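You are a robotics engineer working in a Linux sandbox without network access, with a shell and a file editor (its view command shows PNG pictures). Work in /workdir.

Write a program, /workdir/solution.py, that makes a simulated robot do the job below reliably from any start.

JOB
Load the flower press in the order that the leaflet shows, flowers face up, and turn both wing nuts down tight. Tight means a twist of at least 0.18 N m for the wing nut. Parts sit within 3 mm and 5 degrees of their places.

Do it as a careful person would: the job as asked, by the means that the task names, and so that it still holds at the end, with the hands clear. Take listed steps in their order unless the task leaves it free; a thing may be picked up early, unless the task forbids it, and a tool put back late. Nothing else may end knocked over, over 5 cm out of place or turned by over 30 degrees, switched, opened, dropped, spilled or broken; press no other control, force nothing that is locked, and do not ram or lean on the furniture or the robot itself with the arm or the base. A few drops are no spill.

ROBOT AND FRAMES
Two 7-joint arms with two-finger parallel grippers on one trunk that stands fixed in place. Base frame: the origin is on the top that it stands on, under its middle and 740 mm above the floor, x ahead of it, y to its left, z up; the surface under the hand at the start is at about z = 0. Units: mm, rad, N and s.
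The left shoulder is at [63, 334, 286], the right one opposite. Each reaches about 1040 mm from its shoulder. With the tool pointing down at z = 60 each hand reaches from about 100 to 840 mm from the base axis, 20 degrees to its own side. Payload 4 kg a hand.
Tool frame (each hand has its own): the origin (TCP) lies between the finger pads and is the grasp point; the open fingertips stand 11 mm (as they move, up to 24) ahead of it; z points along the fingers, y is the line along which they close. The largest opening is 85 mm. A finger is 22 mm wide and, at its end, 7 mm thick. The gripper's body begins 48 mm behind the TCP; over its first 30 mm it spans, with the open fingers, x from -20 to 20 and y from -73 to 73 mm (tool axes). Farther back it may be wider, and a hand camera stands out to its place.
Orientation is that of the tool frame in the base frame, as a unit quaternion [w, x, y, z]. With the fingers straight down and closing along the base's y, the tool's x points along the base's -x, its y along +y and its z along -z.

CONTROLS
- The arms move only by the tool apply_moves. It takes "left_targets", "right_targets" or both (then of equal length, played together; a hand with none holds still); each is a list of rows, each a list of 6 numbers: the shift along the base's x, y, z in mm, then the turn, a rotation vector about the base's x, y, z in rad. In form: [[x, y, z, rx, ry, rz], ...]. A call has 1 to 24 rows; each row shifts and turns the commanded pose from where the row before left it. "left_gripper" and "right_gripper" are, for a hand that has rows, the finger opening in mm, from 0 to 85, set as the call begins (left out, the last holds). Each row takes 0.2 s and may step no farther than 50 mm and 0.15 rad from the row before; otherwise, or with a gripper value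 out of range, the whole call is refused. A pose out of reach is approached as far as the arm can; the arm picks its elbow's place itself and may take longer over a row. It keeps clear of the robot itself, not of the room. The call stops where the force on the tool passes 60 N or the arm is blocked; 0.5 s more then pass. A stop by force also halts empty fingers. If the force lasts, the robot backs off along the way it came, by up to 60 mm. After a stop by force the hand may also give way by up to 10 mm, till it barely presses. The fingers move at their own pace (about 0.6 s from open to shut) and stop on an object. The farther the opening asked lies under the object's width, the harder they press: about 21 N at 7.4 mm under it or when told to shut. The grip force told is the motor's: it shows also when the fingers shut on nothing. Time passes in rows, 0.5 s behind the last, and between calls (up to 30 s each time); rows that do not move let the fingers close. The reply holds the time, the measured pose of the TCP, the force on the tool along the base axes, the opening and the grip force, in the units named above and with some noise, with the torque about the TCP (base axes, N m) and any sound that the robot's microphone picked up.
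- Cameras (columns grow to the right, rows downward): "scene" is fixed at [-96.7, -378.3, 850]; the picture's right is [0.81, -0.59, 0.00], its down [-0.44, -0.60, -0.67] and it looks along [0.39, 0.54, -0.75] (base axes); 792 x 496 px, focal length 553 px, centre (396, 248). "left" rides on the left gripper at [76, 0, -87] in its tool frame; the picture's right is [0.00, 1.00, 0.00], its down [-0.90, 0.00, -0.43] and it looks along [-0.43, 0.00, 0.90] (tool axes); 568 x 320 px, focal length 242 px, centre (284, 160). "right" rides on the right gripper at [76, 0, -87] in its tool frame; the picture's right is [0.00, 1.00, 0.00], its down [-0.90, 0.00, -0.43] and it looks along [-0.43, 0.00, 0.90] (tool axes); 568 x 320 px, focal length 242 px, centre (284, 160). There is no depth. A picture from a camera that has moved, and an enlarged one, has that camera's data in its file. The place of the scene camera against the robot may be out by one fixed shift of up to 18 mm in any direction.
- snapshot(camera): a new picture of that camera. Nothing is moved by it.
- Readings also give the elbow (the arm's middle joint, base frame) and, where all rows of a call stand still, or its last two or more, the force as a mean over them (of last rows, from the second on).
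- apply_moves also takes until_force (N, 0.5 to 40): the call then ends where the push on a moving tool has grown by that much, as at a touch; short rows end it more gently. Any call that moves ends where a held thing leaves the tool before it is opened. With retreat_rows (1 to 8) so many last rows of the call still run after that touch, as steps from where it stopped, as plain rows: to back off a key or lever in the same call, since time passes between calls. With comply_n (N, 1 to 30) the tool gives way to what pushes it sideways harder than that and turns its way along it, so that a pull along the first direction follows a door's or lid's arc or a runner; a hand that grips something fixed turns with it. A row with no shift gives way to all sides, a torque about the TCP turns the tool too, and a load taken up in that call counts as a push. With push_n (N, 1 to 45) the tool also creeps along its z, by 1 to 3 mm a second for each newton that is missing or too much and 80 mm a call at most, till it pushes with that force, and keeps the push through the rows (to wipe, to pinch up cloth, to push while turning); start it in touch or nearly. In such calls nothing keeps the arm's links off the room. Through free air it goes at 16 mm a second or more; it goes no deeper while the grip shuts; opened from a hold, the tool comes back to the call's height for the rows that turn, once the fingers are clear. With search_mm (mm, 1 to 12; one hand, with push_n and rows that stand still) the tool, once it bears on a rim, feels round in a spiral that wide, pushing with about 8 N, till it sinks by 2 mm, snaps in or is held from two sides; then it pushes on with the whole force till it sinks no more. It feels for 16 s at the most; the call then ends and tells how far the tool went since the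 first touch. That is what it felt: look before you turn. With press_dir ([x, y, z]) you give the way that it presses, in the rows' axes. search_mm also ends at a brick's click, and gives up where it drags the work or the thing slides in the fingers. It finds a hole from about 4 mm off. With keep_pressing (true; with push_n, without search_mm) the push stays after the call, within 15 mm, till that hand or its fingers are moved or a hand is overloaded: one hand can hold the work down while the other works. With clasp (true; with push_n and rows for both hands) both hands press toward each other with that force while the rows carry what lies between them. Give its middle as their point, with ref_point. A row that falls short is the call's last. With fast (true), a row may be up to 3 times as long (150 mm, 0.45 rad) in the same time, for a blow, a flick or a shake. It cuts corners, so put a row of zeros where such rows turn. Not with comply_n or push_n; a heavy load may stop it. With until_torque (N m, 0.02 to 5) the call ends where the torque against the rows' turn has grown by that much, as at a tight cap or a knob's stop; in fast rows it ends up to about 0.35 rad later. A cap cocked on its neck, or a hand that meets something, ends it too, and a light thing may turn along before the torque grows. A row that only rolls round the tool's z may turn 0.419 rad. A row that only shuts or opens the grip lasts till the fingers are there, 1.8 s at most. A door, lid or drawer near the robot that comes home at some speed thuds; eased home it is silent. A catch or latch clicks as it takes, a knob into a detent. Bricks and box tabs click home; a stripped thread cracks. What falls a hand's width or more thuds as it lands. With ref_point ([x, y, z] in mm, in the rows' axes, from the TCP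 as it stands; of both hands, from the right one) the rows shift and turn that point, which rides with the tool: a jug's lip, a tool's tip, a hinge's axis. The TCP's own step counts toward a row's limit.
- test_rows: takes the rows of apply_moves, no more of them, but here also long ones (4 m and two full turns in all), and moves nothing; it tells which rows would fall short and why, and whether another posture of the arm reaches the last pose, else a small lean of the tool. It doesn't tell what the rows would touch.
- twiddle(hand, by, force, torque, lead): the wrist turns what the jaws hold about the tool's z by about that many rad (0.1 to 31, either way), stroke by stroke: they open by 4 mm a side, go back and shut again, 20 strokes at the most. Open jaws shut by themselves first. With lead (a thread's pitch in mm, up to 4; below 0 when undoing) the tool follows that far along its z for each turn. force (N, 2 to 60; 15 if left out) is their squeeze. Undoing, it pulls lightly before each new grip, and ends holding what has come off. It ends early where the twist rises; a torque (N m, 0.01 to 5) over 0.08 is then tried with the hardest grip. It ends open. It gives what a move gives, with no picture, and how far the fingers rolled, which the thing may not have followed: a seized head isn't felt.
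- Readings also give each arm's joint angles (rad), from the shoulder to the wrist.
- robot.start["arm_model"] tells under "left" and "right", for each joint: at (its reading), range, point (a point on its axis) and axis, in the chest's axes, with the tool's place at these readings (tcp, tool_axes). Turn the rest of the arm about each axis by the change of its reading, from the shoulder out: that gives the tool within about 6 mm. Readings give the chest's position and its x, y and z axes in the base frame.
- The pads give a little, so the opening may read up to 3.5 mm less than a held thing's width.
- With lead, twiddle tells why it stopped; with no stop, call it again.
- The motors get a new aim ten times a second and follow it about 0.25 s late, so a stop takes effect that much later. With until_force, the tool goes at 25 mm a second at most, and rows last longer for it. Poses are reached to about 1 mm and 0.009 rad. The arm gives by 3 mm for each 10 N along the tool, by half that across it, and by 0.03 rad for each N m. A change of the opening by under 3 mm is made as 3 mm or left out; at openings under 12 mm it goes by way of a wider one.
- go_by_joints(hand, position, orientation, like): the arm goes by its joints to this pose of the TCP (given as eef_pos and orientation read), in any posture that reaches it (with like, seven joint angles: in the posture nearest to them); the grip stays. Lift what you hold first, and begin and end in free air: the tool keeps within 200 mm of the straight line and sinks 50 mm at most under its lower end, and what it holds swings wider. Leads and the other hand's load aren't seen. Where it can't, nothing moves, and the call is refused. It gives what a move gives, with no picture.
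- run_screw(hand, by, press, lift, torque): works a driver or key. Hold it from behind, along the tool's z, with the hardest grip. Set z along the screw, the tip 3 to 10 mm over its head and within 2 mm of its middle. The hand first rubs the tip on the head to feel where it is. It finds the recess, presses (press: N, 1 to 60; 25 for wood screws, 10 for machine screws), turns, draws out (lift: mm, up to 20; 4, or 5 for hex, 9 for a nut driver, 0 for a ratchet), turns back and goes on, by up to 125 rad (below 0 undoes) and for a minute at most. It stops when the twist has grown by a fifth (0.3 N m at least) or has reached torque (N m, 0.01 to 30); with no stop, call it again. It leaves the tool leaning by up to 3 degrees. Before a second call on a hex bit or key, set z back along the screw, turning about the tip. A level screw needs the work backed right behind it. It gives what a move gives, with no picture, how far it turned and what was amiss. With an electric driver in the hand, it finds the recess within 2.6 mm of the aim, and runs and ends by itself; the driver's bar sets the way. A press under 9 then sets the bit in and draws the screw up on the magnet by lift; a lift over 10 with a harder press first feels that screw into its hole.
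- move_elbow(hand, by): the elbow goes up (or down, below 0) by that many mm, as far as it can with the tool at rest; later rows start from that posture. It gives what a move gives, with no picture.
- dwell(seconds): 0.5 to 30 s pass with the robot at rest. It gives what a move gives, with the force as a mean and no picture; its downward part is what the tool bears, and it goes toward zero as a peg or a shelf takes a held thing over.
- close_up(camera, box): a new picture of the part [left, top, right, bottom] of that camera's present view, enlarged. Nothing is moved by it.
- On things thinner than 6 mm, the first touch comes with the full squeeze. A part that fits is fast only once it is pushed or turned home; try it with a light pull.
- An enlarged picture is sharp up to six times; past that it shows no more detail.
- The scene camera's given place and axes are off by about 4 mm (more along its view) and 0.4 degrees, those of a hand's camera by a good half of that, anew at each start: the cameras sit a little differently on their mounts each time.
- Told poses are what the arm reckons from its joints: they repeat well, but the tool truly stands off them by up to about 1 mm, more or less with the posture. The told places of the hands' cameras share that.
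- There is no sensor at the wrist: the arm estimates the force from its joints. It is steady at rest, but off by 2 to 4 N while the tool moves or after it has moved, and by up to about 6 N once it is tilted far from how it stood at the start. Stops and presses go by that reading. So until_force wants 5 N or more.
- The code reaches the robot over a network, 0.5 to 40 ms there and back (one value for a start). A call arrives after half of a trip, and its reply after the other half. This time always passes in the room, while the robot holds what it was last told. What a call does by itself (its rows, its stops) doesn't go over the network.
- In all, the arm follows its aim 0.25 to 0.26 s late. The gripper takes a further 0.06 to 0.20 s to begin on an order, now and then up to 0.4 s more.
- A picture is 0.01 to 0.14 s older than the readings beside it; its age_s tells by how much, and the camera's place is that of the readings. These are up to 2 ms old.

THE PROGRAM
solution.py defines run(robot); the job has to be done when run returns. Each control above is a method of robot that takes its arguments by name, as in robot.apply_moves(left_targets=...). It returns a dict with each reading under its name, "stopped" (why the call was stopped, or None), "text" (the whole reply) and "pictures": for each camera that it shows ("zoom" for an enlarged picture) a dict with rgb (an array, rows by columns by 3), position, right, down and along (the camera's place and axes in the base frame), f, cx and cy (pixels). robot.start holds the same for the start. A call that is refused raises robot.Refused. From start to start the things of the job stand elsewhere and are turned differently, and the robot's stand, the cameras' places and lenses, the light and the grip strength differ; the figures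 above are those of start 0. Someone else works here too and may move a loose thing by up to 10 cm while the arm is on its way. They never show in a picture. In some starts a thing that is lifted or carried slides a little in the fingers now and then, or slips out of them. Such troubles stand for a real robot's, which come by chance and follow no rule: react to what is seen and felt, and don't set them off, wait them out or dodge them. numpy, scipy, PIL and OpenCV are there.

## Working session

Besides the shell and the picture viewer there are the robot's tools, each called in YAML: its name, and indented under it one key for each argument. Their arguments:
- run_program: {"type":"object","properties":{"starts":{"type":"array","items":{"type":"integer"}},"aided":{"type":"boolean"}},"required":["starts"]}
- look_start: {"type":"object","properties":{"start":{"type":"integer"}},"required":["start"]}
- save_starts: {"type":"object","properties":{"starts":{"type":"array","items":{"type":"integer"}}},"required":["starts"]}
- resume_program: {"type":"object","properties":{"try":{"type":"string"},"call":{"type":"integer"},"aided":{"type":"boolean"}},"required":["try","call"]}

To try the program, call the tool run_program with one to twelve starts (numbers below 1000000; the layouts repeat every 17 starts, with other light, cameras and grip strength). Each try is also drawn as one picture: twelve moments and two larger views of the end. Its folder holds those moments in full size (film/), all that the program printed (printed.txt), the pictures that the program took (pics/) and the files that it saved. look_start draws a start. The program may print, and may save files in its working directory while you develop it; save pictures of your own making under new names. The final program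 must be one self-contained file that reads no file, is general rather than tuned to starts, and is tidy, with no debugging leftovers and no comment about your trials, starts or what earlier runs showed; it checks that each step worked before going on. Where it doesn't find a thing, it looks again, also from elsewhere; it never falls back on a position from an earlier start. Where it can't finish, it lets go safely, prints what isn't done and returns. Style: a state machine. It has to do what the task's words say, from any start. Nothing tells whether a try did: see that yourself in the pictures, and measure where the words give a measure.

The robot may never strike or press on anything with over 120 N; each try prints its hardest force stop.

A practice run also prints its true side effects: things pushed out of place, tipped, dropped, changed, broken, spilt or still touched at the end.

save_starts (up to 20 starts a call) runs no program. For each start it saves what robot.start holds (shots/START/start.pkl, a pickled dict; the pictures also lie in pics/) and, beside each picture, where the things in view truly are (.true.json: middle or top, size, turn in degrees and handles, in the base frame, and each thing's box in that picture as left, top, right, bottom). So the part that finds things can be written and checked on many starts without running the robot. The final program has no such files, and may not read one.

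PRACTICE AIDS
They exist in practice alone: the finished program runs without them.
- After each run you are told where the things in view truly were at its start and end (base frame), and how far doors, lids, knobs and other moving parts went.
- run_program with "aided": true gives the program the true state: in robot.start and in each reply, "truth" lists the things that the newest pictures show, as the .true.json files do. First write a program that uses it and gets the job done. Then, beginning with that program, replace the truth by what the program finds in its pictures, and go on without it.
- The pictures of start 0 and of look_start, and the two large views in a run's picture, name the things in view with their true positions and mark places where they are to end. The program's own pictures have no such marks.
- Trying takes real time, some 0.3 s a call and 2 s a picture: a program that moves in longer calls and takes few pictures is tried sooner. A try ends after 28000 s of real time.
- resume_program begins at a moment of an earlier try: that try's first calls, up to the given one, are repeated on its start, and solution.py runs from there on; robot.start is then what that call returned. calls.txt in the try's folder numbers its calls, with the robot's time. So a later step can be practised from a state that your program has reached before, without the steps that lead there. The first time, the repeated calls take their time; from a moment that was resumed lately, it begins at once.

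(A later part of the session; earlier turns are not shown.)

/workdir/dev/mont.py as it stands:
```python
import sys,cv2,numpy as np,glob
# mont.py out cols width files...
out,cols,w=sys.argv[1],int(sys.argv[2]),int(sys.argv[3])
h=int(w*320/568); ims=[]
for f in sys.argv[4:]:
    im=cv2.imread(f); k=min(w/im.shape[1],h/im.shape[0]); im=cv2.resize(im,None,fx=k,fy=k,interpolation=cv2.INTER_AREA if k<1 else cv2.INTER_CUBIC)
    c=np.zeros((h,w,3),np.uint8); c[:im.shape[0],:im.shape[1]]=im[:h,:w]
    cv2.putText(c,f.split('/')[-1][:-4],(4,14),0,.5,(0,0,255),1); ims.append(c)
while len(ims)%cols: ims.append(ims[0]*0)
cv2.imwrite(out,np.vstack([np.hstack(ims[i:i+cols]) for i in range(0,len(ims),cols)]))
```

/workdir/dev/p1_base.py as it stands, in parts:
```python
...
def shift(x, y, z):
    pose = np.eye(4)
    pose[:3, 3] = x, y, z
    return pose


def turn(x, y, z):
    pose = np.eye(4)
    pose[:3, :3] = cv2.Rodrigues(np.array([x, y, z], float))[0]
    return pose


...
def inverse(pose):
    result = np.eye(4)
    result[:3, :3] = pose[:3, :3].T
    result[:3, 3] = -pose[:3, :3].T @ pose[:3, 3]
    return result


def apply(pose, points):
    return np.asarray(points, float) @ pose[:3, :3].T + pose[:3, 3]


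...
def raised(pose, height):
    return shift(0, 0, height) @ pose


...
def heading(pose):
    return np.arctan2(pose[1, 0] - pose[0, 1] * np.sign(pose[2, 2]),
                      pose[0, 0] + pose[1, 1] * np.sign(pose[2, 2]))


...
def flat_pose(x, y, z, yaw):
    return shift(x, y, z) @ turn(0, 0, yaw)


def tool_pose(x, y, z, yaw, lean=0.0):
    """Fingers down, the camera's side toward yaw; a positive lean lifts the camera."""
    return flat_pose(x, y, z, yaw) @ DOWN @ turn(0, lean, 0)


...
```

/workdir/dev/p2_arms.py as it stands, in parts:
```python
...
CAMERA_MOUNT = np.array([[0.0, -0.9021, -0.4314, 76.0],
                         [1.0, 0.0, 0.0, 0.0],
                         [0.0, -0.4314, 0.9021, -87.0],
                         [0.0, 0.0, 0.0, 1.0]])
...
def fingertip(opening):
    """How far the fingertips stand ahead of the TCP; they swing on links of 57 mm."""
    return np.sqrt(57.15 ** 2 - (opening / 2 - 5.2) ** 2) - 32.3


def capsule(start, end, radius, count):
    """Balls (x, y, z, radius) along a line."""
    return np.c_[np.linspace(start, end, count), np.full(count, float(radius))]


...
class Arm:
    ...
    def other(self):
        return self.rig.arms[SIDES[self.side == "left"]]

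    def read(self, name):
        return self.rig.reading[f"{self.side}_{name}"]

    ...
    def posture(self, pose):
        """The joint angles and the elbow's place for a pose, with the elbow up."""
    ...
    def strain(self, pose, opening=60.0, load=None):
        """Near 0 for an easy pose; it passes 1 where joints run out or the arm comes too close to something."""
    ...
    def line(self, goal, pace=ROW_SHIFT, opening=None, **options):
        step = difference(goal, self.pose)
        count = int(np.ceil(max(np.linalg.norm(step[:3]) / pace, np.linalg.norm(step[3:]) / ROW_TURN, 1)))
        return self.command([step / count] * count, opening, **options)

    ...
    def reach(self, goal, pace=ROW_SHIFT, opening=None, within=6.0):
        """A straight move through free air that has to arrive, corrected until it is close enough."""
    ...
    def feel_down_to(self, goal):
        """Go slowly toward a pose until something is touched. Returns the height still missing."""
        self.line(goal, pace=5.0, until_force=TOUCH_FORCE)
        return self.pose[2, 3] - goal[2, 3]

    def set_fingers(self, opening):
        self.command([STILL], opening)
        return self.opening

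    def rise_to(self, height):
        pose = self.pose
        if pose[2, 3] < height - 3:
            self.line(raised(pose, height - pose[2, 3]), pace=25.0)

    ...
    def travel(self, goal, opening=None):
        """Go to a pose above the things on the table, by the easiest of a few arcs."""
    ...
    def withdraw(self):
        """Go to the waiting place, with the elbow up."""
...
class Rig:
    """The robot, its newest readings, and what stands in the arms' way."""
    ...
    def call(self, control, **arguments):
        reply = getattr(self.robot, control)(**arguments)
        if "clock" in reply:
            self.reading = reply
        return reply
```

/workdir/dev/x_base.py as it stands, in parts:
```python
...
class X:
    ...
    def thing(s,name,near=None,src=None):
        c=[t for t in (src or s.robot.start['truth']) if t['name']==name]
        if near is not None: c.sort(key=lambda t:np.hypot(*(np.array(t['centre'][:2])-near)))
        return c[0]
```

View /workdir/w/a.png

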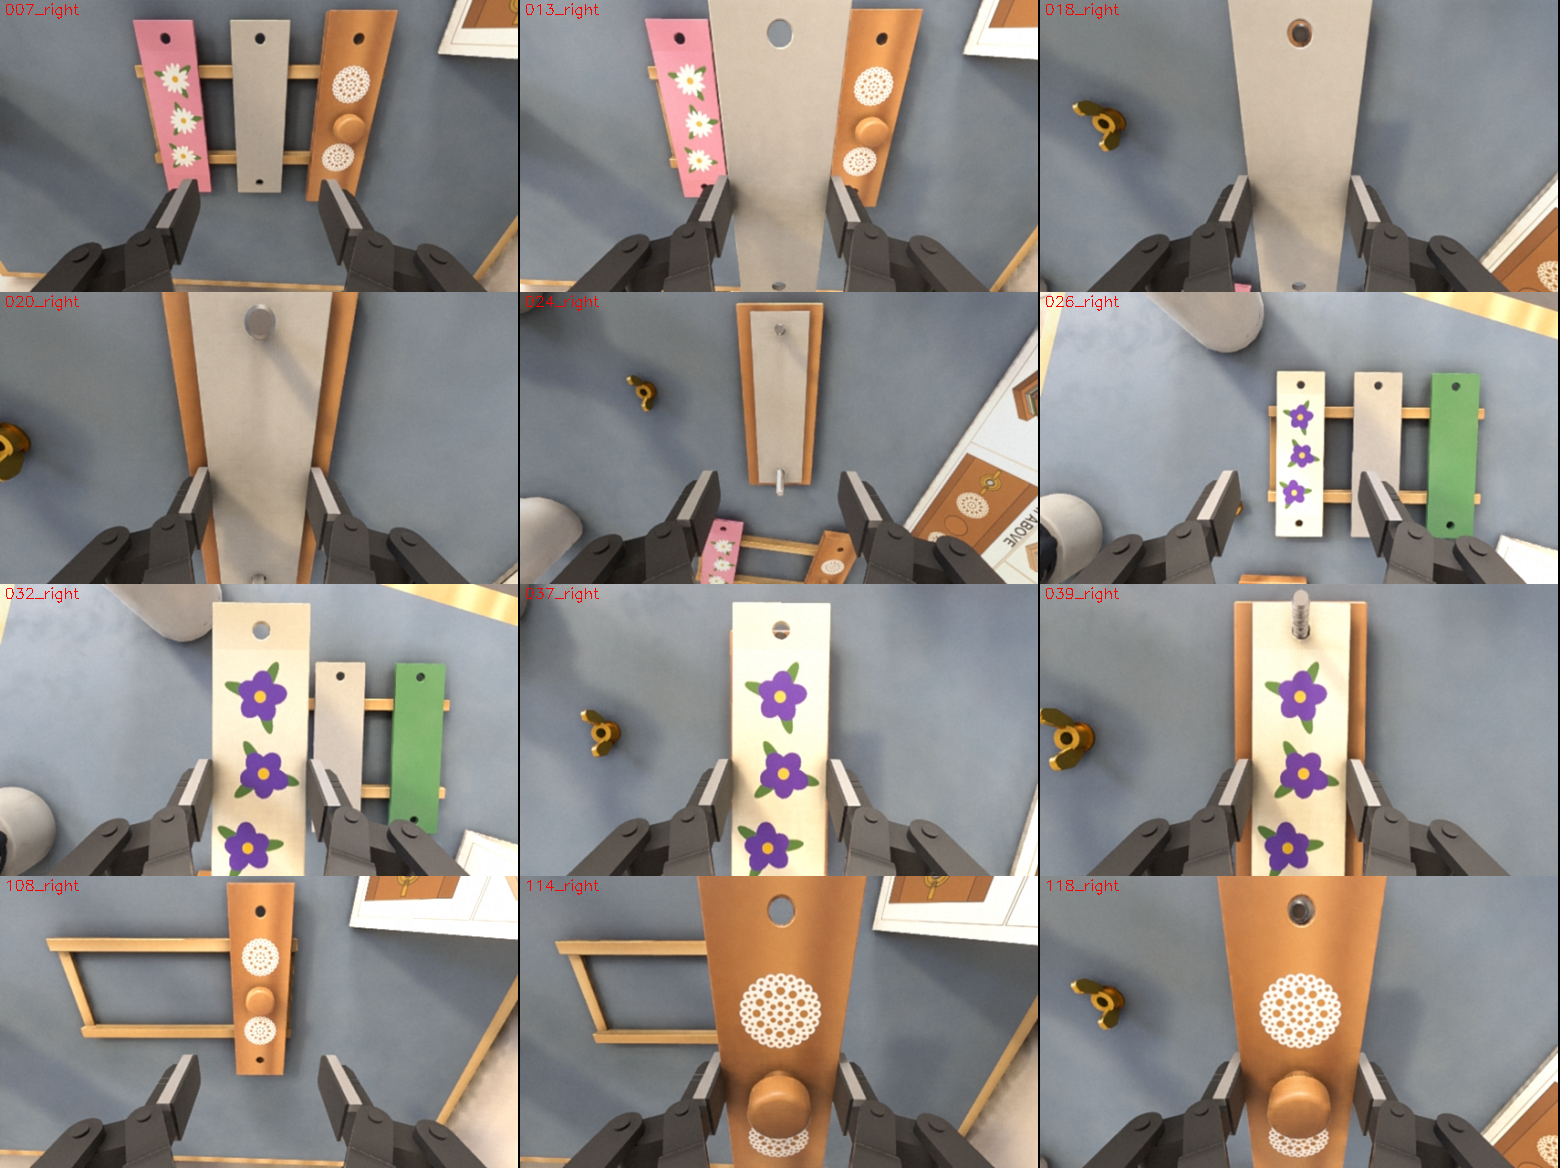

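```bash
cd /workdir && cat > dev/p3_kit.py <<'E'


# ---------------------------------------------------------------------------------------------
# The kit. A part's frame lies in the middle of its underside, with x along its length.
# ---------------------------------------------------------------------------------------------

@dataclass(frozen=True)
class Kind:
    name: str
    length: float
    width: float
    height: float
    hole: float = 0.0

    @property
    def half(self):
        return np.array([self.length, self.width, self.height]) / 2


BASE = Kind("press base", 204, 80, 16)
VENT = Kind("vent card", 190, 54, 4, 5.5)
VIOLET = Kind("violet blotter", 190, 54, 4, 5.5)
FELT = Kind("felt pad", 190, 54, 4, 5.5)
DAISY = Kind("daisy blotter", 190, 54, 4, 5.5)
BOARD = Kind("top board", 204, 58, 12, 5.0)
NUT = Kind("wing nut", 39, 14.8, 12)

LAYERS = (VENT, VIOLET, FELT, DAISY, VENT, BOARD)
POST_X, POST_RADIUS, POST_TOP = 80.0, 4.0, 59.0
KNOB_RADIUS, KNOB_TOP = 14.0, 34.0
NUT_FLAT = np.pi / 8
THREAD_PITCH, THREAD_START = 1.25, 55.4


@dataclass(eq=False)
class Thing:
    kind: Kind
    pose: np.ndarray

    @property
    def place(self):
        return self.pose[:3, 3]

    def distance(self, points):
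        """From points to the thing's box."""
        inside = apply(inverse(self.pose), points) - (0, 0, self.kind.height / 2)
        return np.linalg.norm(np.maximum(np.abs(inside) - self.kind.half, 0), axis=-1)
E
cat > dev/p6_grips.py <<'E'


# ---------------------------------------------------------------------------------------------
# Choosing a hand and a grip
# ---------------------------------------------------------------------------------------------

@dataclass
class Grip:
    arm: Arm
    along: float
    yaw: float
    lean: float
    opening: float

    def hold(self, thing):
        """The tool's pose in the thing's frame, with the fingertips kept off the table."""
        kind = thing.kind
        lowest = {NUT: 4.0, BOARD: 1.0}.get(kind, -3.5)
        hold = (tool_pose(self.along, 0, lowest + FINGER_HALF_WIDTH * np.sin(self.lean), self.yaw, self.lean)
                @ shift(0, 0, -fingertip(kind.width)))
        tips = apply(thing.pose @ hold, finger_outline(kind.width, (0,)))
        return raised(hold, max(0.0, 1.2 - tips[:, 2].min()))

    def pose(self, thing):
        return thing.pose @ self.hold(thing)


def finger_outline(opening, heights=(0, 8, 16)):
    """Points round both fingers, at some heights over their tips."""
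    return np.array([(x, side * (opening / 2 + y), fingertip(opening) - height)
                     for side in (-1, 1) for height in heights for y in (0, 7 + height / 4)
                     for x in (-FINGER_HALF_WIDTH, 0, FINGER_HALF_WIDTH)])


def load_balls(kind, hold):
    """Balls that cover a held thing, in the tool frame."""
    end = kind.length / 2 - kind.width / 3
    balls = capsule((-end, 0, 0), (end, 0, 0), kind.width / 2, 6)
    return np.c_[apply(inverse(hold), balls[:, :3]), balls[:, 3]]


def either_way(pose):
    return [pose, pose @ turn(0, 0, np.pi)]


def easiest(arm, places, hold, kind):
    """Of the poses that a held thing may be given, the one that the arm reaches best, and its strain."""
    load = load_balls(kind, hold)
    strains = [arm.strain(place @ hold, kind.width + 14, load) for place in places]
    return places[int(np.argmin(strains))], min(strains)


def turning_strain(arm, post, yaw):
    """The strain of a clockwise half turn on a post that begins at this yaw."""
    poses = [tool_pose(post[0], post[1], 80, yaw - share * np.pi) for share in np.linspace(0, 1, 7)]
    last_joint = [arm.posture(pose)[0][6] for pose in poses]
    through_stop = np.abs(np.diff(last_joint)).max() > np.pi
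    return max(arm.strain(pose, 46.0) for pose in poses) + 10 * through_stop


def choose_grip(arms, thing, neighbours, goal_strain):
    """The grip that is easiest at the thing and at its goal, and leaves the fingers room."""
    kind, best = thing.kind, (np.inf, None)
    if kind is NUT:
        choices = itertools.product(arms, (0,), (-NUT_FLAT, np.pi - NUT_FLAT), (0,), (40, 28))
    else:
        choices = itertools.product(arms, (0, -12, 12, -24, 24), (0, np.pi), (0, 0.2, 0.35, 0.5, 0.65),
                                    (kind.width + 14, kind.width + 7))
    for choice in choices:
        grip = Grip(*choice)
        cost = 0.8 * grip.lean + abs(grip.along) / 50 + 0.3 * (grip.opening < kind.width + 14)
        if cost >= best[0]:
            continue
        pose = grip.pose(thing)
        fingers = apply(pose, finger_outline(grip.opening))
        room = min([other.distance(fingers).min() for other in neighbours], default=np.inf)
        cost += max(0.0, 4 - room) ** 2 / 8 + grip.arm.strain(pose, grip.opening)
        if cost < best[0]:
            cost += 0.3 * grip.arm.strain(raised(pose, 120), grip.opening) + goal_strain(grip.arm, grip.hold(thing))
        if cost < best[0]:
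            best = cost, grip
    return best
E
cat > dev/t3.py <<'E'
exec(''.join(open(f'dev/{n}.py').read() for n in('p1_base','p2_arms','p3_kit','p6_grips')))
import pickle,types,time,json,glob
np.set_printoptions(precision=2,suppress=True,linewidth=200)
K={k.name:k for k in LAYERS+(BASE,NUT)}
for i in range(17):
    s=pickle.load(open(f'shots/{i}/start.pkl','rb'))
    rig=Rig(types.SimpleNamespace(start=s))
    T=[]
    for j in (i,i+17):
      for f in sorted(glob.glob(f'shots/{j}/pics/*.true.json')):
        for t in json.load(open(f))['things']:
            if not any(u['name']==t['name'] and u['centre']==t['centre'] for u in T): T.append(t)
    th=[Thing(K[t['name']],flat_pose(*t['centre'][:2],t['foot_top_z'][0],np.radians(t['yaw']))) for t in T if t['name'] in K]
    base=[t for t in th if t.kind is BASE][0]; out=[]; t0=time.time()
    for t in th:
        if t.kind is BASE: continue
        if t.kind is NUT: gs=lambda a,h:0
        else: gs=lambda a,h:easiest(a,either_way(raised(base.pose,30)),h,t.kind)[1]
        c,g=choose_grip(rig.arms.values(),t,[o for o in th if o is not t],gs)
        out.append('%s:%s%.1f/%.2f/%d'%(t.kind.name[:3],g.arm.side[0],c,g.lean,g.along))
    for x in(-80,80):
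        p=apply(base.pose,(x,0,0))
        out.append('|'+' '.join('%.1f'%min(turning_strain(a,p,y) for y in np.arange(0,6.28,.39)) for a in rig.arms.values()))
    print(i,' '.join(sorted(out)),'%.1f'%(time.time()-t0))
E
python3 dev/t3.py
```

```text
0 dai:r0.2/0.20/0 fel:l2.4/0.35/0 top:r0.6/0.20/24 ven:r0.0/0.00/0 ven:r0.7/0.50/0 vio:r0.4/0.35/0 win:r0.0/0.00/0 win:r0.0/0.00/0 |0.2 0.0 |6.7 1.4 1.5
1 dai:r0.2/0.20/0 fel:l0.1/0.00/0 top:r0.0/0.00/0 ven:r0.0/0.00/0 ven:r0.0/0.00/0 ven:r0.3/0.35/0 vio:r0.2/0.20/0 win:l0.0/0.00/0 win:r0.0/0.00/0 win:r0.0/0.00/0 |0.0 0.0 |0.0 0.0 0.5
2 dai:l0.0/0.00/0 fel:l0.3/0.00/0 top:r0.0/0.00/0 ven:r0.0/0.00/0 ven:r0.8/0.50/0 vio:r0.3/0.35/0 win:l0.0/0.00/0 win:r0.0/0.00/0 |0.0 0.0 |0.2 0.0 0.5
3 dai:r0.2/0.00/0 fel:l0.1/0.00/0 top:r0.0/0.00/0 ven:r0.0/0.00/0 ven:r0.4/0.35/0 vio:r0.2/0.20/0 win:l0.7/0.00/0 win:r0.0/0.00/0 |0.0 0.0 |0.0 0.0 0.6
4 dai:r0.5/0.20/0 fel:r0.1/0.00/0 top:r0.0/0.00/0 ven:r0.0/0.00/0 ven:r0.0/0.00/0 vio:r0.0/0.00/0 win:l0.0/0.00/0 win:l0.6/0.00/0 |0.0 0.0 |0.0 0.0 0.7
5 dai:l0.0/0.00/0 fel:l0.2/0.00/0 top:r0.0/0.00/0 ven:r0.0/0.00/0 ven:r0.7/0.50/0 vio:r0.6/0.35/0 win:r0.0/0.00/0 win:r0.0/0.00/0 |0.0 0.0 |0.2 0.0 0.5
6 dai:l0.0/0.00/0 fel:l0.0/0.00/0 top:r0.2/0.20/0 ven:l0.0/0.00/0 ven:r0.4/0.35/0 vio:r0.3/0.20/0 win:l0.0/0.00/0 win:r0.0/0.00/0 |0.0 0.0 |0.0 0.0 0.5
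7 dai:l0.6/0.20/0 fel:l0.0/0.00/0 top:r0.0/0.00/0 ven:r0.2/0.20/0 ven:r0.6/0.50/0 vio:r0.2/0.20/0 win:l0.0/0.00/0 win:r0.0/0.00/0 |0.0 0.0 |0.0 0.0 0.5
8 dai:r0.4/0.20/0 fel:r0.2/0.20/0 top:r0.0/0.00/0 ven:r0.0/0.00/0 ven:r0.1/0.00/0 vio:r0.0/0.00/0 win:l0.0/0.00/0 win:r0.0/0.00/0 |0.0 0.0 |0.0 0.0 0.7
9 dai:l0.5/0.20/0 fel:l0.1/0.00/0 top:r0.9/0.00/-24 ven:r0.0/0.00/0 ven:r0.4/0.35/0 vio:r0.2/0.20/0 win:l0.0/0.00/0 win:l0.0/0.00/0 |0.0 0.0 |0.0 0.0 0.6
10 dai:l0.0/0.00/0 fel:l0.2/0.00/0 top:r0.0/0.00/0 ven:l0.3/0.00/0 ven:r0.7/0.50/0 vio:r0.3/0.35/0 win:l0.1/0.00/0 win:r0.0/0.00/0 |0.0 0.0 |0.2 0.0 0.5
11 dai:r0.9/0.20/0 fel:r0.2/0.20/0 top:r0.0/0.00/0 ven:r0.0/0.00/0 ven:r0.1/0.00/0 vio:r0.0/0.00/0 win:l0.0/0.00/0 win:r0.0/0.00/0 |0.0 0.0 |0.0 0.0 0.7
12 dai:l0.0/0.00/0 fel:l0.3/0.00/0 top:r0.0/0.00/0 ven:r0.0/0.00/0 ven:r0.4/0.35/0 vio:r0.3/0.20/0 win:r0.0/0.00/0 win:r1.6/0.00/0 |0.0 0.0 |0.1 0.0 0.6
13 dai:l0.0/0.00/0 fel:l0.1/0.00/0 top:r0.4/0.20/0 ven:l0.4/0.00/0 ven:r0.3/0.35/0 vio:r0.3/0.20/0 win:r0.0/0.00/0 win:r0.0/0.00/0 |0.0 0.0 |0.0 0.0 0.5
14 dai:l0.0/0.00/0 fel:l0.2/0.00/0 top:r1.0/0.20/0 ven:l2.0/0.00/0 ven:r0.7/0.50/0 vio:r0.3/0.35/0 win:r0.0/0.00/0 win:r0.0/0.00/0 |0.0 0.0 |0.2 0.0 0.7
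15 dai:l1.5/0.00/24 fel:l1.5/0.20/24 top:r1.1/0.20/24 ven:r1.1/0.20/-24 ven:r1.3/0.50/12 vio:r0.8/0.35/12 win:r0.0/0.00/0 win:r0.0/0.00/0 |0.0 0.0 |2.1 0.0 1.6
16 dai:l0.0/0.00/0 fel:l0.1/0.00/0 top:r0.0/0.00/0 ven:l0.6/0.20/0 ven:r0.0/0.00/0 vio:r0.4/0.35/0 win:l0.0/0.00/0 win:r0.0/0.00/0 |0.0 0.0 |0.1 0.0 0.4
```

```bash
cd /workdir && python3 - <<'E'
import json,glob,numpy as np
for i in (1,18,14,15):
    T=[]
    for f in sorted(glob.glob(f'shots/{i}/pics/*.true.json')):
        for t in json.load(open(f))['things']:
            if not any(u['name']==t['name'] and u['centre']==t['centre'] for u in T): T.append(t)
    print(i,[(t['name'][:5],*map(int,t['centre'][:2]),int(t['yaw'])) for t in T])
E
python3 dev/mont.py w/a.png 2 792 shots/14/pics/000_scene.png shots/15/pics/000_scene.png shots/1/pics/000_scene.png shots/18/pics/000_scene.png
```

```text
1 [('press', 341, 76, -79), ('vent ', 428, -191, -82), ('viole', 231, 371, -78), ('felt ', 403, 407, -78), ('daisy', 341, -202, -82), ('vent ', 317, 389, -78), ('top b', 565, -227, -62), ('wing ', 179, 150, 164), ('wing ', 277, -60, -40), ('flowe', 615, 129, -79), ('slatt', 317, 389, -78), ('slatt', 428, -191, -82)]
18 [('press', 341, 76, -79), ('vent ', 428, -190, -82), ('viole', 231, 371, -78), ('felt ', 403, 407, -78), ('daisy', 341, -202, -82), ('vent ', 317, 389, -78), ('top b', 565, -227, -62), ('wing ', 178, 150, 164), ('wing ', 277, -60, -40), ('flowe', 615, 129, -79), ('slatt', 428, -190, -82), ('slatt', 317, 389, -78)]
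14 [('press', 341, 146, -79), ('vent ', 308, -157, -72), ('viole', 195, 423, -72), ('felt ', 362, 477, -72), ('daisy', 224, -184, -72), ('vent ', 278, 450, -72), ('top b', 379, -155, 107), ('wing ', 173, 74, 40), ('wing ', 238, 32, -95), ('flowe', 615, 199, -79), ('slatt', 308, -157, -72), ('slatt', 278, 450, -72)]
15 [('press', 124, 59, -41), ('vent ', 372, -157, -101), ('viole', 214, 379, -57), ('felt ', 362, 474, -57), ('daisy', 286, -142, -100), ('vent ', 288, 426, -57), ('top b', 449, -168, 67), ('wing ', 204, 125, 107), ('wing ', 264, 60, -39), ('slatt', 373, -158, -100), ('flowe', 615, 200, -79), ('slatt', 288, 426, -57)]
```

View /workdir/w/a.png

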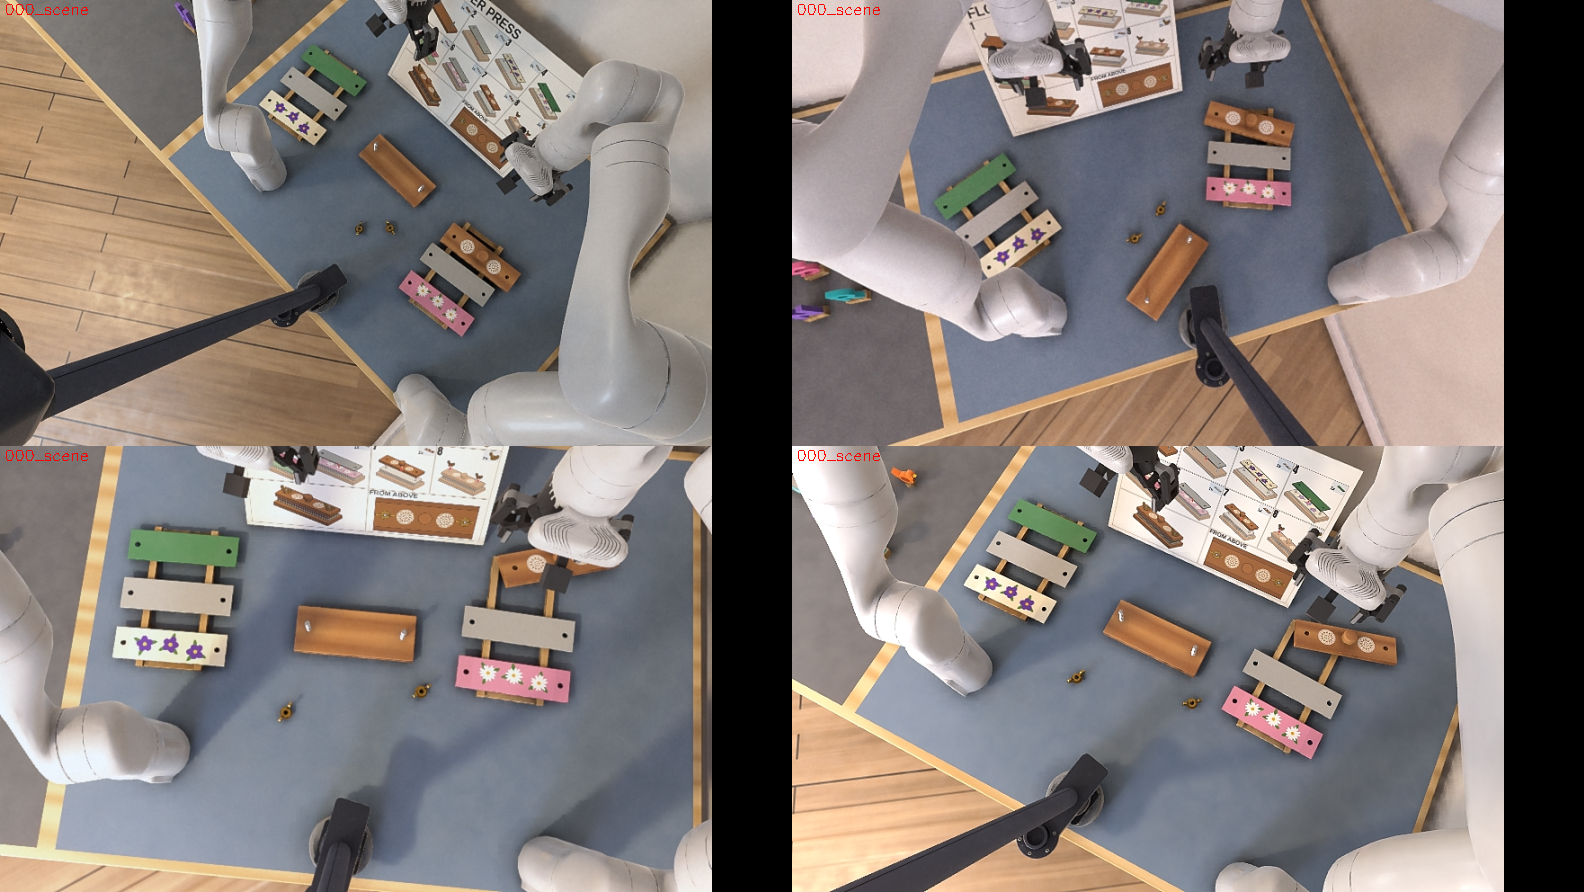

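```bash
cd /workdir && sed -i 's/(kind.width + 14, kind.width + 7))/(kind.width + 14, kind.width + 9, kind.width + 5))/; s/0.3 \* (grip.opening < kind.width + 14)/max(0, kind.width + 14 - grip.opening) \/ 25/' dev/p6_grips.py && cat > dev/c1.py <<'E'


import pickle, time
np.set_printoptions(precision=2, suppress=True, linewidth=200)
KINDS = {k.name: k for k in LAYERS + (BASE, NUT)}
class Collector:
    def __init__(s, robot):
        s.rig = Rig(robot); s.shots = []; s.known = []; s.learn(robot.start['truth']); s.t0 = time.time()
    def learn(s, truth):
        s.truth = truth
        for t in truth:
            if t['name'] not in KINDS: continue
            k = KINDS[t['name']]
            z = t['centre'][2] - t['size'][2] / 2
            th = Thing(k, flat_pose(*t['centre'][:2], z, np.radians(t['yaw']))); th.tilt = t['tilt']
            same = [o for o in s.known if o.kind is k and (k not in (VENT, NUT) or np.linalg.norm(o.place - th.place) < 45)]
            if same: same[0].pose = th.pose; same[0].tilt = th.tilt
            elif sum(o.kind is k for o in s.known) < 2: s.known.append(th)
    def snap(s, cam, tag, at=None, size=None):
        if at is None: r = s.rig.call('snapshot', camera=cam)
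        else:
            c = apply(inverse(s.rig.arms[cam].pose @ CAMERA_MOUNT), at); p = s.rig.robot.start['pictures'][cam]
            u, v = c[:2] / c[2] * p['f'] + (p['cx'], p['cy']); h = size / c[2] * p['f'] / 2; w = h * 1.4
            u = np.clip(u, w, 568 - w); v = np.clip(v, h, 320 - h)
            r = s.rig.call('close_up', camera=cam, box=[int(u - w), int(v - h), int(u + w), int(v + h)])
        p = dict(list(r['pictures'].values())[0]); p['png'] = cv2.imencode('.png', p.pop('rgb'))[1]
        p.update(cam=cam, tag=tag, truth=r.get('truth'), state={k: v for k, v in s.rig.reading.items() if k not in ('pictures', 'arm_model', 'truth')})
        s.shots.append(p)
        if r.get('truth'): s.learn(r['truth'])
    def say(s, *a): print('%.0f/%.0f' % (time.time() - s.t0, s.rig.reading['clock']), *a)
    def use(s, arm):
        arm.other.withdraw()
        if not arm.calibrated:
            arm.calibrated = True
            base = s.base
            views = [tool_pose(*base.place[:2], 175, heading(base.pose) + k * np.pi / 4) for k in range(8)]
            views = [v for v in views if arm.strain(v) < .6]
            views.sort(key=lambda v: arm.posture(v)[0][6])
            if abs(arm.posture(views[0])[0][6] - arm.read('joint angles')[6]) > abs(arm.posture(views[-1])[0][6] - arm.read('joint angles')[6]): views.reverse()
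            for v in [views[i] for i in sorted(set(np.linspace(0, len(views) - 1, 4).round().astype(int)))]:
                arm.travel(v); s.snap(arm.side, 'calib')
            s.say('calibrated', arm.side, len(views))
    def layer(s, n, kind, z, done):
        rig = s.rig; base = s.base
        loose = [t for t in s.known if t not in done]
        gs = lambda a, h: easiest(a, either_way(raised(base.pose, 30)), h, kind)[1]
        plans = [(*choose_grip(rig.arms.values(), t, [o for o in loose if o is not t], gs), t) for t in loose if t.kind is kind]
        cost, grip, thing = min(plans, key=lambda p: p[0]); arm = grip.arm; done.append(thing)
        s.say(kind.name, arm.side, 'cost %.1f' % cost, grip.along, grip.lean, grip.opening, 'tilt', thing.tilt)
        s.use(arm)
        pose = grip.pose(thing)
        look = min((raised(pose, 150) @ shift(0, y, 0) for y in (-60, 60)), key=arm.strain)
        arm.travel(look, grip.opening); s.snap(arm.side, f'look1 {n}')
        arm.reach(raised(pose, 130), opening=grip.opening); s.snap(arm.side, f'look2 {n}')
        if np.linalg.norm(grip.pose(thing) - pose) > 3: s.say('MOVED', grip.pose(thing)[:3, 3] - pose[:3, 3])
        pose = grip.pose(thing)
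        if thing.tilt > 2: pose = raised(pose, 3)
        arm.reach(raised(pose, 40), within=1.0); s.snap(arm.side, f'look3 {n}')
        if thing.tilt > 2: return False
        arm.reach(raised(pose, 16), within=1.0)
        m = arm.feel_down_to(pose); w = arm.set_fingers(0)
        hold = inverse(thing.pose) @ arm.pose
        s.snap(arm.side, f'gripped {n}')
        arm.load = load_balls(kind, hold)
        arm.line(raised(arm.pose, 100), pace=20)
        s.snap(arm.side, f'lifted {n}')
        seat, st = easiest(arm, either_way(raised(base.pose, POST_TOP + 10)), hold, kind)
        look = min((raised(seat, 45) @ shift(0, y, 0) @ hold for y in (-85, 85)), key=arm.strain)
        arm.travel(look); s.snap(arm.side, f'beside {n}')
        seat, st = easiest(arm, either_way(raised(base.pose, POST_TOP + 10)), hold, kind)
        arm.reach(raised(seat, 30) @ hold); arm.reach(seat @ hold, within=.4); s.snap(arm.side, f'over {n}')
        m2 = arm.feel_down_to(raised(seat, z - POST_TOP - 10) @ hold); s.snap(arm.side, f'down {n}')
        arm.set_fingers(kind.width + 14); arm.load = arm.load[:0]
        arm.line(raised(arm.pose, 125), pace=25); s.snap(arm.side, f'after {n}')
        s.say('  miss %.1f' % m, 'w', w, 'place miss %.1f' % m2, [t['centre'] for t in s.truth if t['name'] in (kind.name, 'press base')])
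        return True
    def nut(s, thing, n):
        rig = s.rig
        cost, grip = choose_grip(rig.arms.values(), thing, [o for o in s.known if o is not thing], lambda a, h: 0)
        arm = grip.arm; s.use(arm); pose = grip.pose(thing)
        s.say('nut', arm.side, '%.1f' % cost)
        arm.travel(raised(pose, 120), grip.opening); s.snap(arm.side, f'nut1 {n}')
        pose = grip.pose(thing)
        look = raised(pose, 60) @ shift(-60, 0, 0)
        if arm.strain(look) < 1: arm.reach(look, opening=grip.opening); s.snap(arm.side, f'nut2 {n}', thing.place + (0, 0, 8), 60)
        arm.reach(raised(pose, 35), within=1); s.snap(arm.side, f'nut3 {n}', thing.place + (0, 0, 8), 60)
        m = arm.feel_down_to(pose); w = arm.set_fingers(0); hold = inverse(thing.pose) @ arm.pose
        s.snap(arm.side, f'nutgrip {n}', thing.place + (0, 0, 8), 50)
        arm.line(raised(arm.pose, 100), pace=20); s.snap(arm.side, f'nutlift {n}', apply(arm.pose @ inverse(hold), (0, 0, 8)), 50)
        s.say('  miss %.1f' % m, 'w', w)
        arm.line(raised(pose, 10), pace=20); arm.feel_down_to(pose); arm.set_fingers(40); arm.rise_to(150)
        post = apply(s.base.pose, ((-80, 80)[n], 0, POST_TOP))
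        c, arm, yaw = min(((turning_strain(a, post, y), a, y) for a in rig.arms.values() for y in heading(s.base.pose) + np.arange(8) * np.pi / 4), key=lambda t: t[0])
        s.use(arm); s.say('post', arm.side, '%.1f' % c)
        for k, y in enumerate((yaw, yaw - np.pi)):
            arm.travel(tool_pose(*post[:2], 130, y), 20); s.snap(arm.side, f'post1 {n}')
            arm.reach(tool_pose(*post[:2], 112, y)); s.snap(arm.side, f'post2 {n}', post, 50)
        arm.rise_to(150)
def run(robot):
    s = Collector(robot); rig = s.rig
    try:
        for a in rig.arms.values(): a.withdraw()
        s.say('waiting')
        for c in ('left', 'right', 'scene'): s.snap(c, 'survey')
        s.base = [t for t in s.known if t.kind is BASE][0]
        z, done = 16, [s.base]
        for n, kind in enumerate(LAYERS):
            s.layer(n, kind, z, done); z += kind.height
        for a in rig.arms.values(): a.rise_to(130)
        for n, t in enumerate([t for t in s.known if t.kind is NUT]): s.nut(t, n)
        for a in rig.arms.values(): a.withdraw()
        for c in ('left', 'right', 'scene'): s.snap(c, 'end')
        s.say('end')
    except Exception as e:
        import traceback; print(traceback.format_exc()[-900:])
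    pickle.dump(s.shots, open('shots.pkl', 'wb'))
E
cat dev/p1_base.py dev/p2_arms.py dev/p3_kit.py dev/p6_grips.py dev/c1.py > solution.py; python3 -c "import ast;ast.parse(open('solution.py').read())"
```

```text
(no output)
```

run_program:
  starts: [14,15]
  aided: true

```text
start 14: the program ran to its end; ended at 59 s after 52 calls; force stops 0; side effects: none; picture: runs/012_start14/film.png
truly, at the start (base frame, mm): press base middle [341.0, 146.0, 30.0], turned -79.0 degrees; vent card middle [308.0, -157.0, 14.0], turned -72.0 degrees; violet blotter middle [195.0, 423.0, 14.0], turned -72.0 degrees; felt pad middle [362.0, 477.0, 14.0], turned -72.0 degrees; daisy blotter middle [224.0, -184.0, 14.0], turned -72.0 degrees; vent card middle [278.0, 450.0, 14.0], turned -72.0 degrees; top board middle [379.0, -155.0, 29.0], turned 107.0 degrees; wing nut middle [173.0, 74.0, 11.0], turned 40.0 degrees; wing nut middle [238.0, 32.0, 11.0], turned -95.0 degrees; flower press leaflet middle [615.0, 199.0, 133.0], turned -79.0 degrees; slatted rest middle [308.0, -157.0, 6.0], turned -72.0 degrees; slatted rest middle [278.0, 450.0, 6.0], turned -72.0 degrees
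truly, at the end (base frame, mm): press base middle [341.0, 146.0, 30.0], turned -79.0 degrees; vent card middle [308.0, -157.0, 14.0], turned -72.0 degrees; violet blotter middle [195.0, 423.0, 14.0], turned -72.0 degrees; felt pad middle [362.0, 477.0, 14.0], turned -72.0 degrees; daisy blotter middle [224.0, -184.0, 14.0], turned -72.0 degrees; vent card middle [341.0, 145.0, 18.0], turned -79.0 degrees; top board middle [379.0, -155.0, 29.0], turned 107.0 degrees; wing nut middle [173.0, 74.0, 11.0], turned 40.0 degrees; wing nut middle [238.0, 32.0, 11.0], turned -95.0 degrees; flower press leaflet middle [615.0, 199.0, 133.0], turned -79.0 degrees; slatted rest middle [308.0, -157.0, 6.0], turned -72.0 degrees; slatted rest middle [278.0, 450.0, 6.0], turned -72.0 degrees
12/21 waiting
14/21 vent card right cost 0.7 0 0.5 68 tilt 0
23/35 calibrated right 7
52/58   miss -1.2 w 54.0 place miss 3.3 [[341.0, 146.0, 30.0], [308.0, -157.0, 14.0], [341.0, 145.0, 18.0]]
52/58 violet blotter right cost 0.3 0 0.35 68 tilt 0
Traceback (most recent call last):
  File "solution.py", line 603, in run
    s.layer(n, kind, z, done); z += kind.height
    ~~~~~~~^^^^^^^^^^^^^^^^^^
  File "solution.py", line 548, in layer
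    arm.travel(look, grip.opening); s.snap(arm.side, f'look1 {n}')
    ~~~~~~~~~~^^^^^^^^^^^^^^^^^^^^
  File "solution.py", line 338, in travel
    self.go_by_joints(raised(goal, max(0, 220 - goal[2, 3])))
    ~~~~~~~~~~~~~~~~~^^^^^^^^^^^^^^^^^^^^^^^^^^^^^^^^^^^^^^^^
  File "solution.py", line 319, in go_by_joints
    raise Trouble(f"the {self.side} hand has no way there: {refusal}") from None
<run_path>.Trouble: the right hand has no way there: it found no way there; nothing moved

start 15: the program ran to its end; ended at 219 s after 191 calls; force stops 1, the hardest at 68 N; side effects: press leaflet is still touched; picture: runs/012_start15/film.png
truly, at the start (base frame, mm): press base middle [124.0, 59.0, 30.0], turned -41.0 degrees; vent card middle [372.0, -157.0, 14.0], turned -101.0 degrees; violet blotter middle [214.0, 379.0, 14.0], turned -57.0 degrees; felt pad middle [362.0, 474.0, 14.0], turned -57.0 degrees; daisy blotter middle [286.0, -142.0, 14.0], turned -100.0 degrees; vent card middle [288.0, 426.0, 14.0], turned -57.0 degrees; top board middle [449.0, -168.0, 29.0], turned 67.0 degrees; wing nut middle [204.0, 125.0, 11.0], turned 107.0 degrees; wing nut middle [264.0, 60.0, 11.0], turned -39.0 degrees; slatted rest middle [373.0, -158.0, 6.0], turned -100.0 degrees; flower press leaflet middle [615.0, 200.0, 133.0], turned -79.0 degrees; slatted rest middle [288.0, 426.0, 6.0], turned -57.0 degrees
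truly, at the end (base frame, mm): press base middle [124.0, 59.0, 30.0], turned -41.0 degrees; felt pad middle [124.0, 60.0, 26.0], turned -41.0 degrees; daisy blotter middle [124.0, 59.0, 30.0], turned 139.0 degrees; vent card middle [123.0, 59.0, 34.0], turned -41.0 degrees; top board middle [276.0, -390.0, 17.0], turned 80.0 degrees; wing nut middle [204.0, 125.0, 11.0], turned 107.0 degrees; wing nut middle [264.0, 60.0, 11.0], turned -39.0 degrees; flower press leaflet middle [483.0, -369.0, 166.0], turned -6.0 degrees; slatted rest middle [310.0, -201.0, 6.0], turned -123.0 degrees; slatted rest middle [288.0, 426.0, 6.0], turned -57.0 degrees
9/16 waiting
11/16 vent card right cost 1.1 -24 0.2 68 tilt 0
21/30 calibrated right 7
61/64   miss 0.3 w 54.0 place miss 2.5 [[124.0, 59.0, 30.0], [124.0, 59.0, 18.0], [288.0, 426.0, 14.0]]
61/64 violet blotter right cost 0.8 12 0.35 68 tilt 0
90/87   miss 0.0 w 54.0 place miss 1.9 [[124.0, 59.0, 30.0], [125.0, 59.0, 22.0]]
91/87 felt pad left cost 1.5 24 0.2 68 tilt 0
105/106 calibrated left 7
149/143   miss -1.0 w 54.0 place miss 1.9 [[124.0, 59.0, 30.0], [125.0, 60.0, 26.0]]
149/143 daisy blotter left cost 1.5 -24 0 68 tilt 0
183/172   miss 0.1 w 54.0 place miss 1.6 [[124.0, 59.0, 30.0], [124.0, 60.0, 30.0]]
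183/172 vent card right cost 1.3 12 0.5 68 tilt 0
223/208   miss 0.4 w 54.0 place miss 1.3 [[124.0, 59.0, 30.0], [124.0, 60.0, 18.0], [123.0, 59.0, 34.0]]
223/208 top board right cost 1.1 24 0.2 72 tilt 0
233/217 MOVED [ -54. -140.   -5.]
Traceback (most recent call last):
  File "solution.py", line 603, in run
    s.layer(n, kind, z, done); z += kind.height
    ~~~~~~~^^^^^^^^^^^^^^^^^^
  File "solution.py", line 553, in layer
    arm.reach(raised(pose, 40), within=1.0); s.snap(arm.side, f'look3 {n}')
    ~~~~~~~~~^^^^^^^^^^^^^^^^^^^^^^^^^^^^^^
  File "solution.py", line 258, in reach
    raise Trouble(f"the {self.side} hand was stopped: {stopped}")
<run_path>.Trouble: the right hand was stopped: stopped in row 5 (right hand): the force on the tool passed its limit at 68 N (the readings are from after the stop); the commanded pose is now the measured one
```

View /workdir/runs/012_start15/film.png

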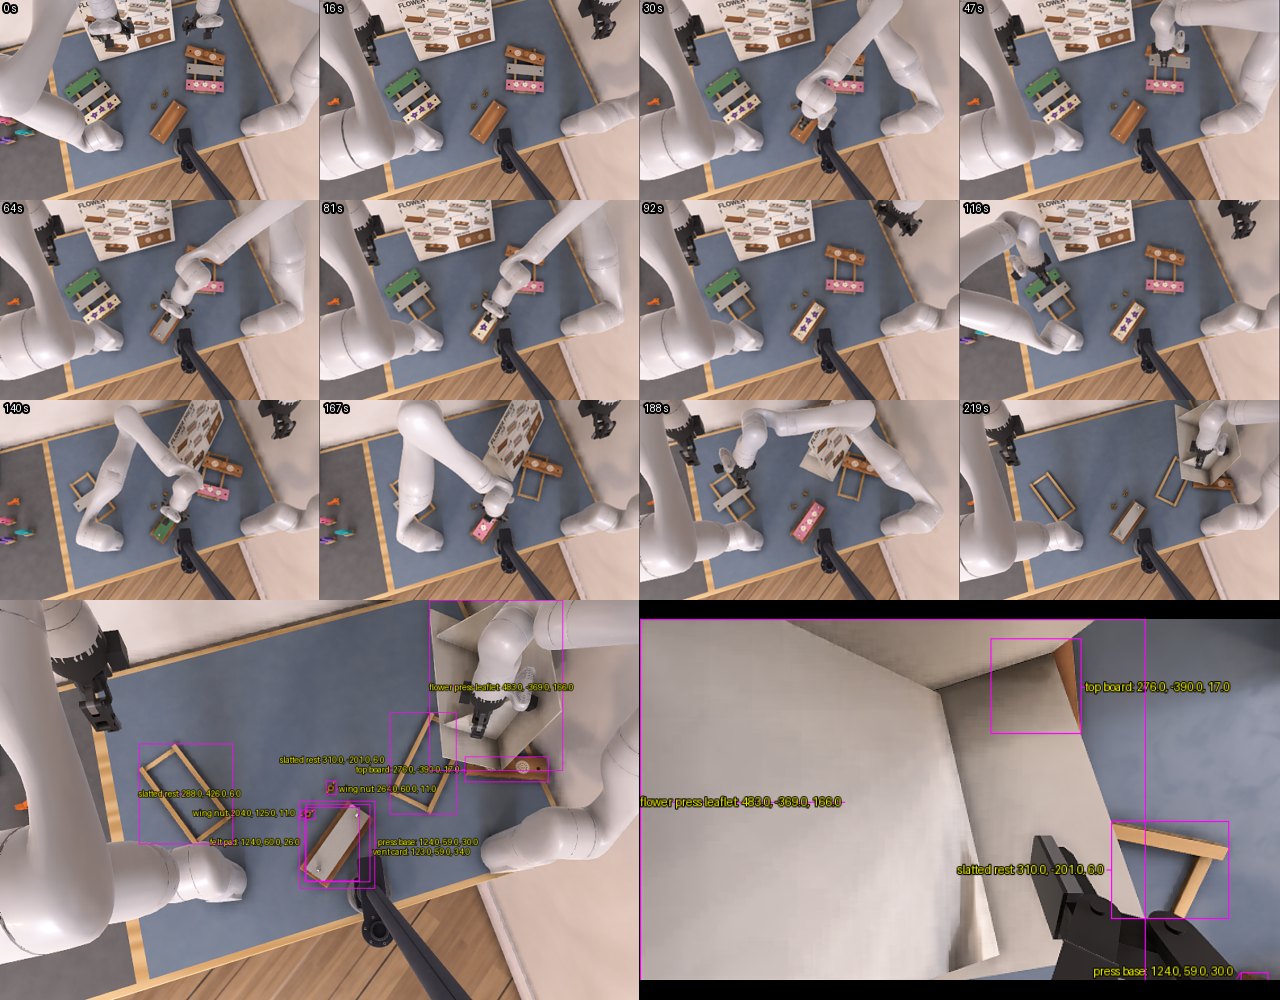

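```bash
cd /workdir && tail -12 runs/012_start14/calls.txt | cut -c1-330; echo; sed -n '168,191p' runs/012_start15/calls.txt | cut -c1-250
```

```text
40 50.0 s apply_moves
41 50.7 s apply_moves
42 51.4 s apply_moves
43 52.1 s apply_moves
44 52.1 s snapshot
45 55.1 s apply_moves
46 55.2 s snapshot
47 56.1 s apply_moves
48 57.8 s apply_moves
49 57.8 s snapshot
50 58.0 s test_rows
51 59.1 s apply_moves

168 195.3 s snapshot
169 196.8 s apply_moves
170 196.8 s snapshot
171 196.8 s test_rows
172 199.2 s apply_moves
173 199.2 s snapshot
174 200.3 s apply_moves
175 201.0 s apply_moves
176 201.7 s apply_moves
177 202.4 s apply_moves
178 203.1 s apply_moves
179 203.1 s snapshot
180 205.6 s apply_moves
181 205.6 s snapshot
182 206.7 s apply_moves
183 208.4 s apply_moves
184 208.4 s snapshot
185 208.9 s test_rows
186 214.2 s apply_moves
187 216.3 s apply_moves
188 216.3 s snapshot
189 217.2 s apply_moves
190 217.2 s snapshot
191 218.9 s apply_moves
```

```bash
cd /workdir && cat > dev/lib.py <<'E'
import pickle,cv2,numpy as np,glob,sys
np.set_printoptions(precision=2,suppress=True,linewidth=200)
def load(run):
    S=pickle.load(open(glob.glob(f'/workdir/runs/{run}*/shots.pkl')[0],'rb'))
    for p in S: p['rgb']=cv2.imdecode(p['png'],1)
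    return S
def sheet(ims,cols,w,out='/workdir/w/a.png',labels=None,h=None):
    h=h or int(w*320/568); R=[]
    for i,im in enumerate(ims):
        im=np.clip(im,0,255).astype('u1')
        if im.ndim==2: im=np.dstack([im]*3)
        k=min(w/im.shape[1],h/im.shape[0]); im=cv2.resize(im[:,:,::-1],None,fx=k,fy=k,interpolation=cv2.INTER_AREA if k<1 else cv2.INTER_CUBIC)
        c=np.zeros((h,w,3),'u1'); c[:im.shape[0],:im.shape[1]]=im[:h,:w]
        if labels: cv2.putText(c,str(labels[i]),(4,14),0,.5,(0,0,255),1)
        R.append(c)
    while len(R)%cols: R.append(R[0]*0)
    cv2.imwrite(out,np.vstack([np.hstack(R[i:i+cols]) for i in range(0,len(R),cols)]))
E
python3 - <<'E'
exec(open('dev/lib.py').read())
A=load('012_start14');B=load('012_start15')
P=A[:3]+B[:3]
s=pickle.load(open('shots/0/start.pkl','rb'))
sheet([p['rgb'] for p in P],3,540,h=320)
for p in B:
    if p['tag'] in('lifted 2','beside 2','look1 2'): print(p['tag'],p['state']['left_eef_pos'],p['state']['left_joint angles'],p['state']['clock'],[t['centre'] for t in p['truth'] if 'leaf' in t['name']])
E
ls runs/002_start0/pics runs/003_start15/pics 2>/dev/null | head -30
```

```text
look1 2 [327.0, 417.5, 179.4] [-0.984, 0.363, -1.082, 2.131, 0.557, 1.042, -2.574] 115.6 [[615.0, 200.0, 133.0]]
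lifted 2 [376.8, 450.3, 130.6] [-0.759, 0.503, -0.763, 2.051, 0.653, 0.934, -2.557] 125.1 [[615.0, 200.0, 133.0]]
beside 2 [201.3, 104.7, 134.9] [0.134, 1.319, -1.874, 2.133, 0.991, 1.674, 1.508] 134.8 [[546.0, -119.0, 133.0]]
runs/002_start0/pics:
000_left.json
000_left.png
000_right.json
000_right.png
000_scene.json
000_scene.png
001_zoom.json
001_zoom.png
002_zoom.json
002_zoom.png
003_zoom.json
003_zoom.png
004_zoom.json
004_zoom.png
005_left.json
005_left.png

runs/003_start15/pics:
000_left.json
000_left.png
000_right.json
000_right.png
000_scene.json
000_scene.png
```

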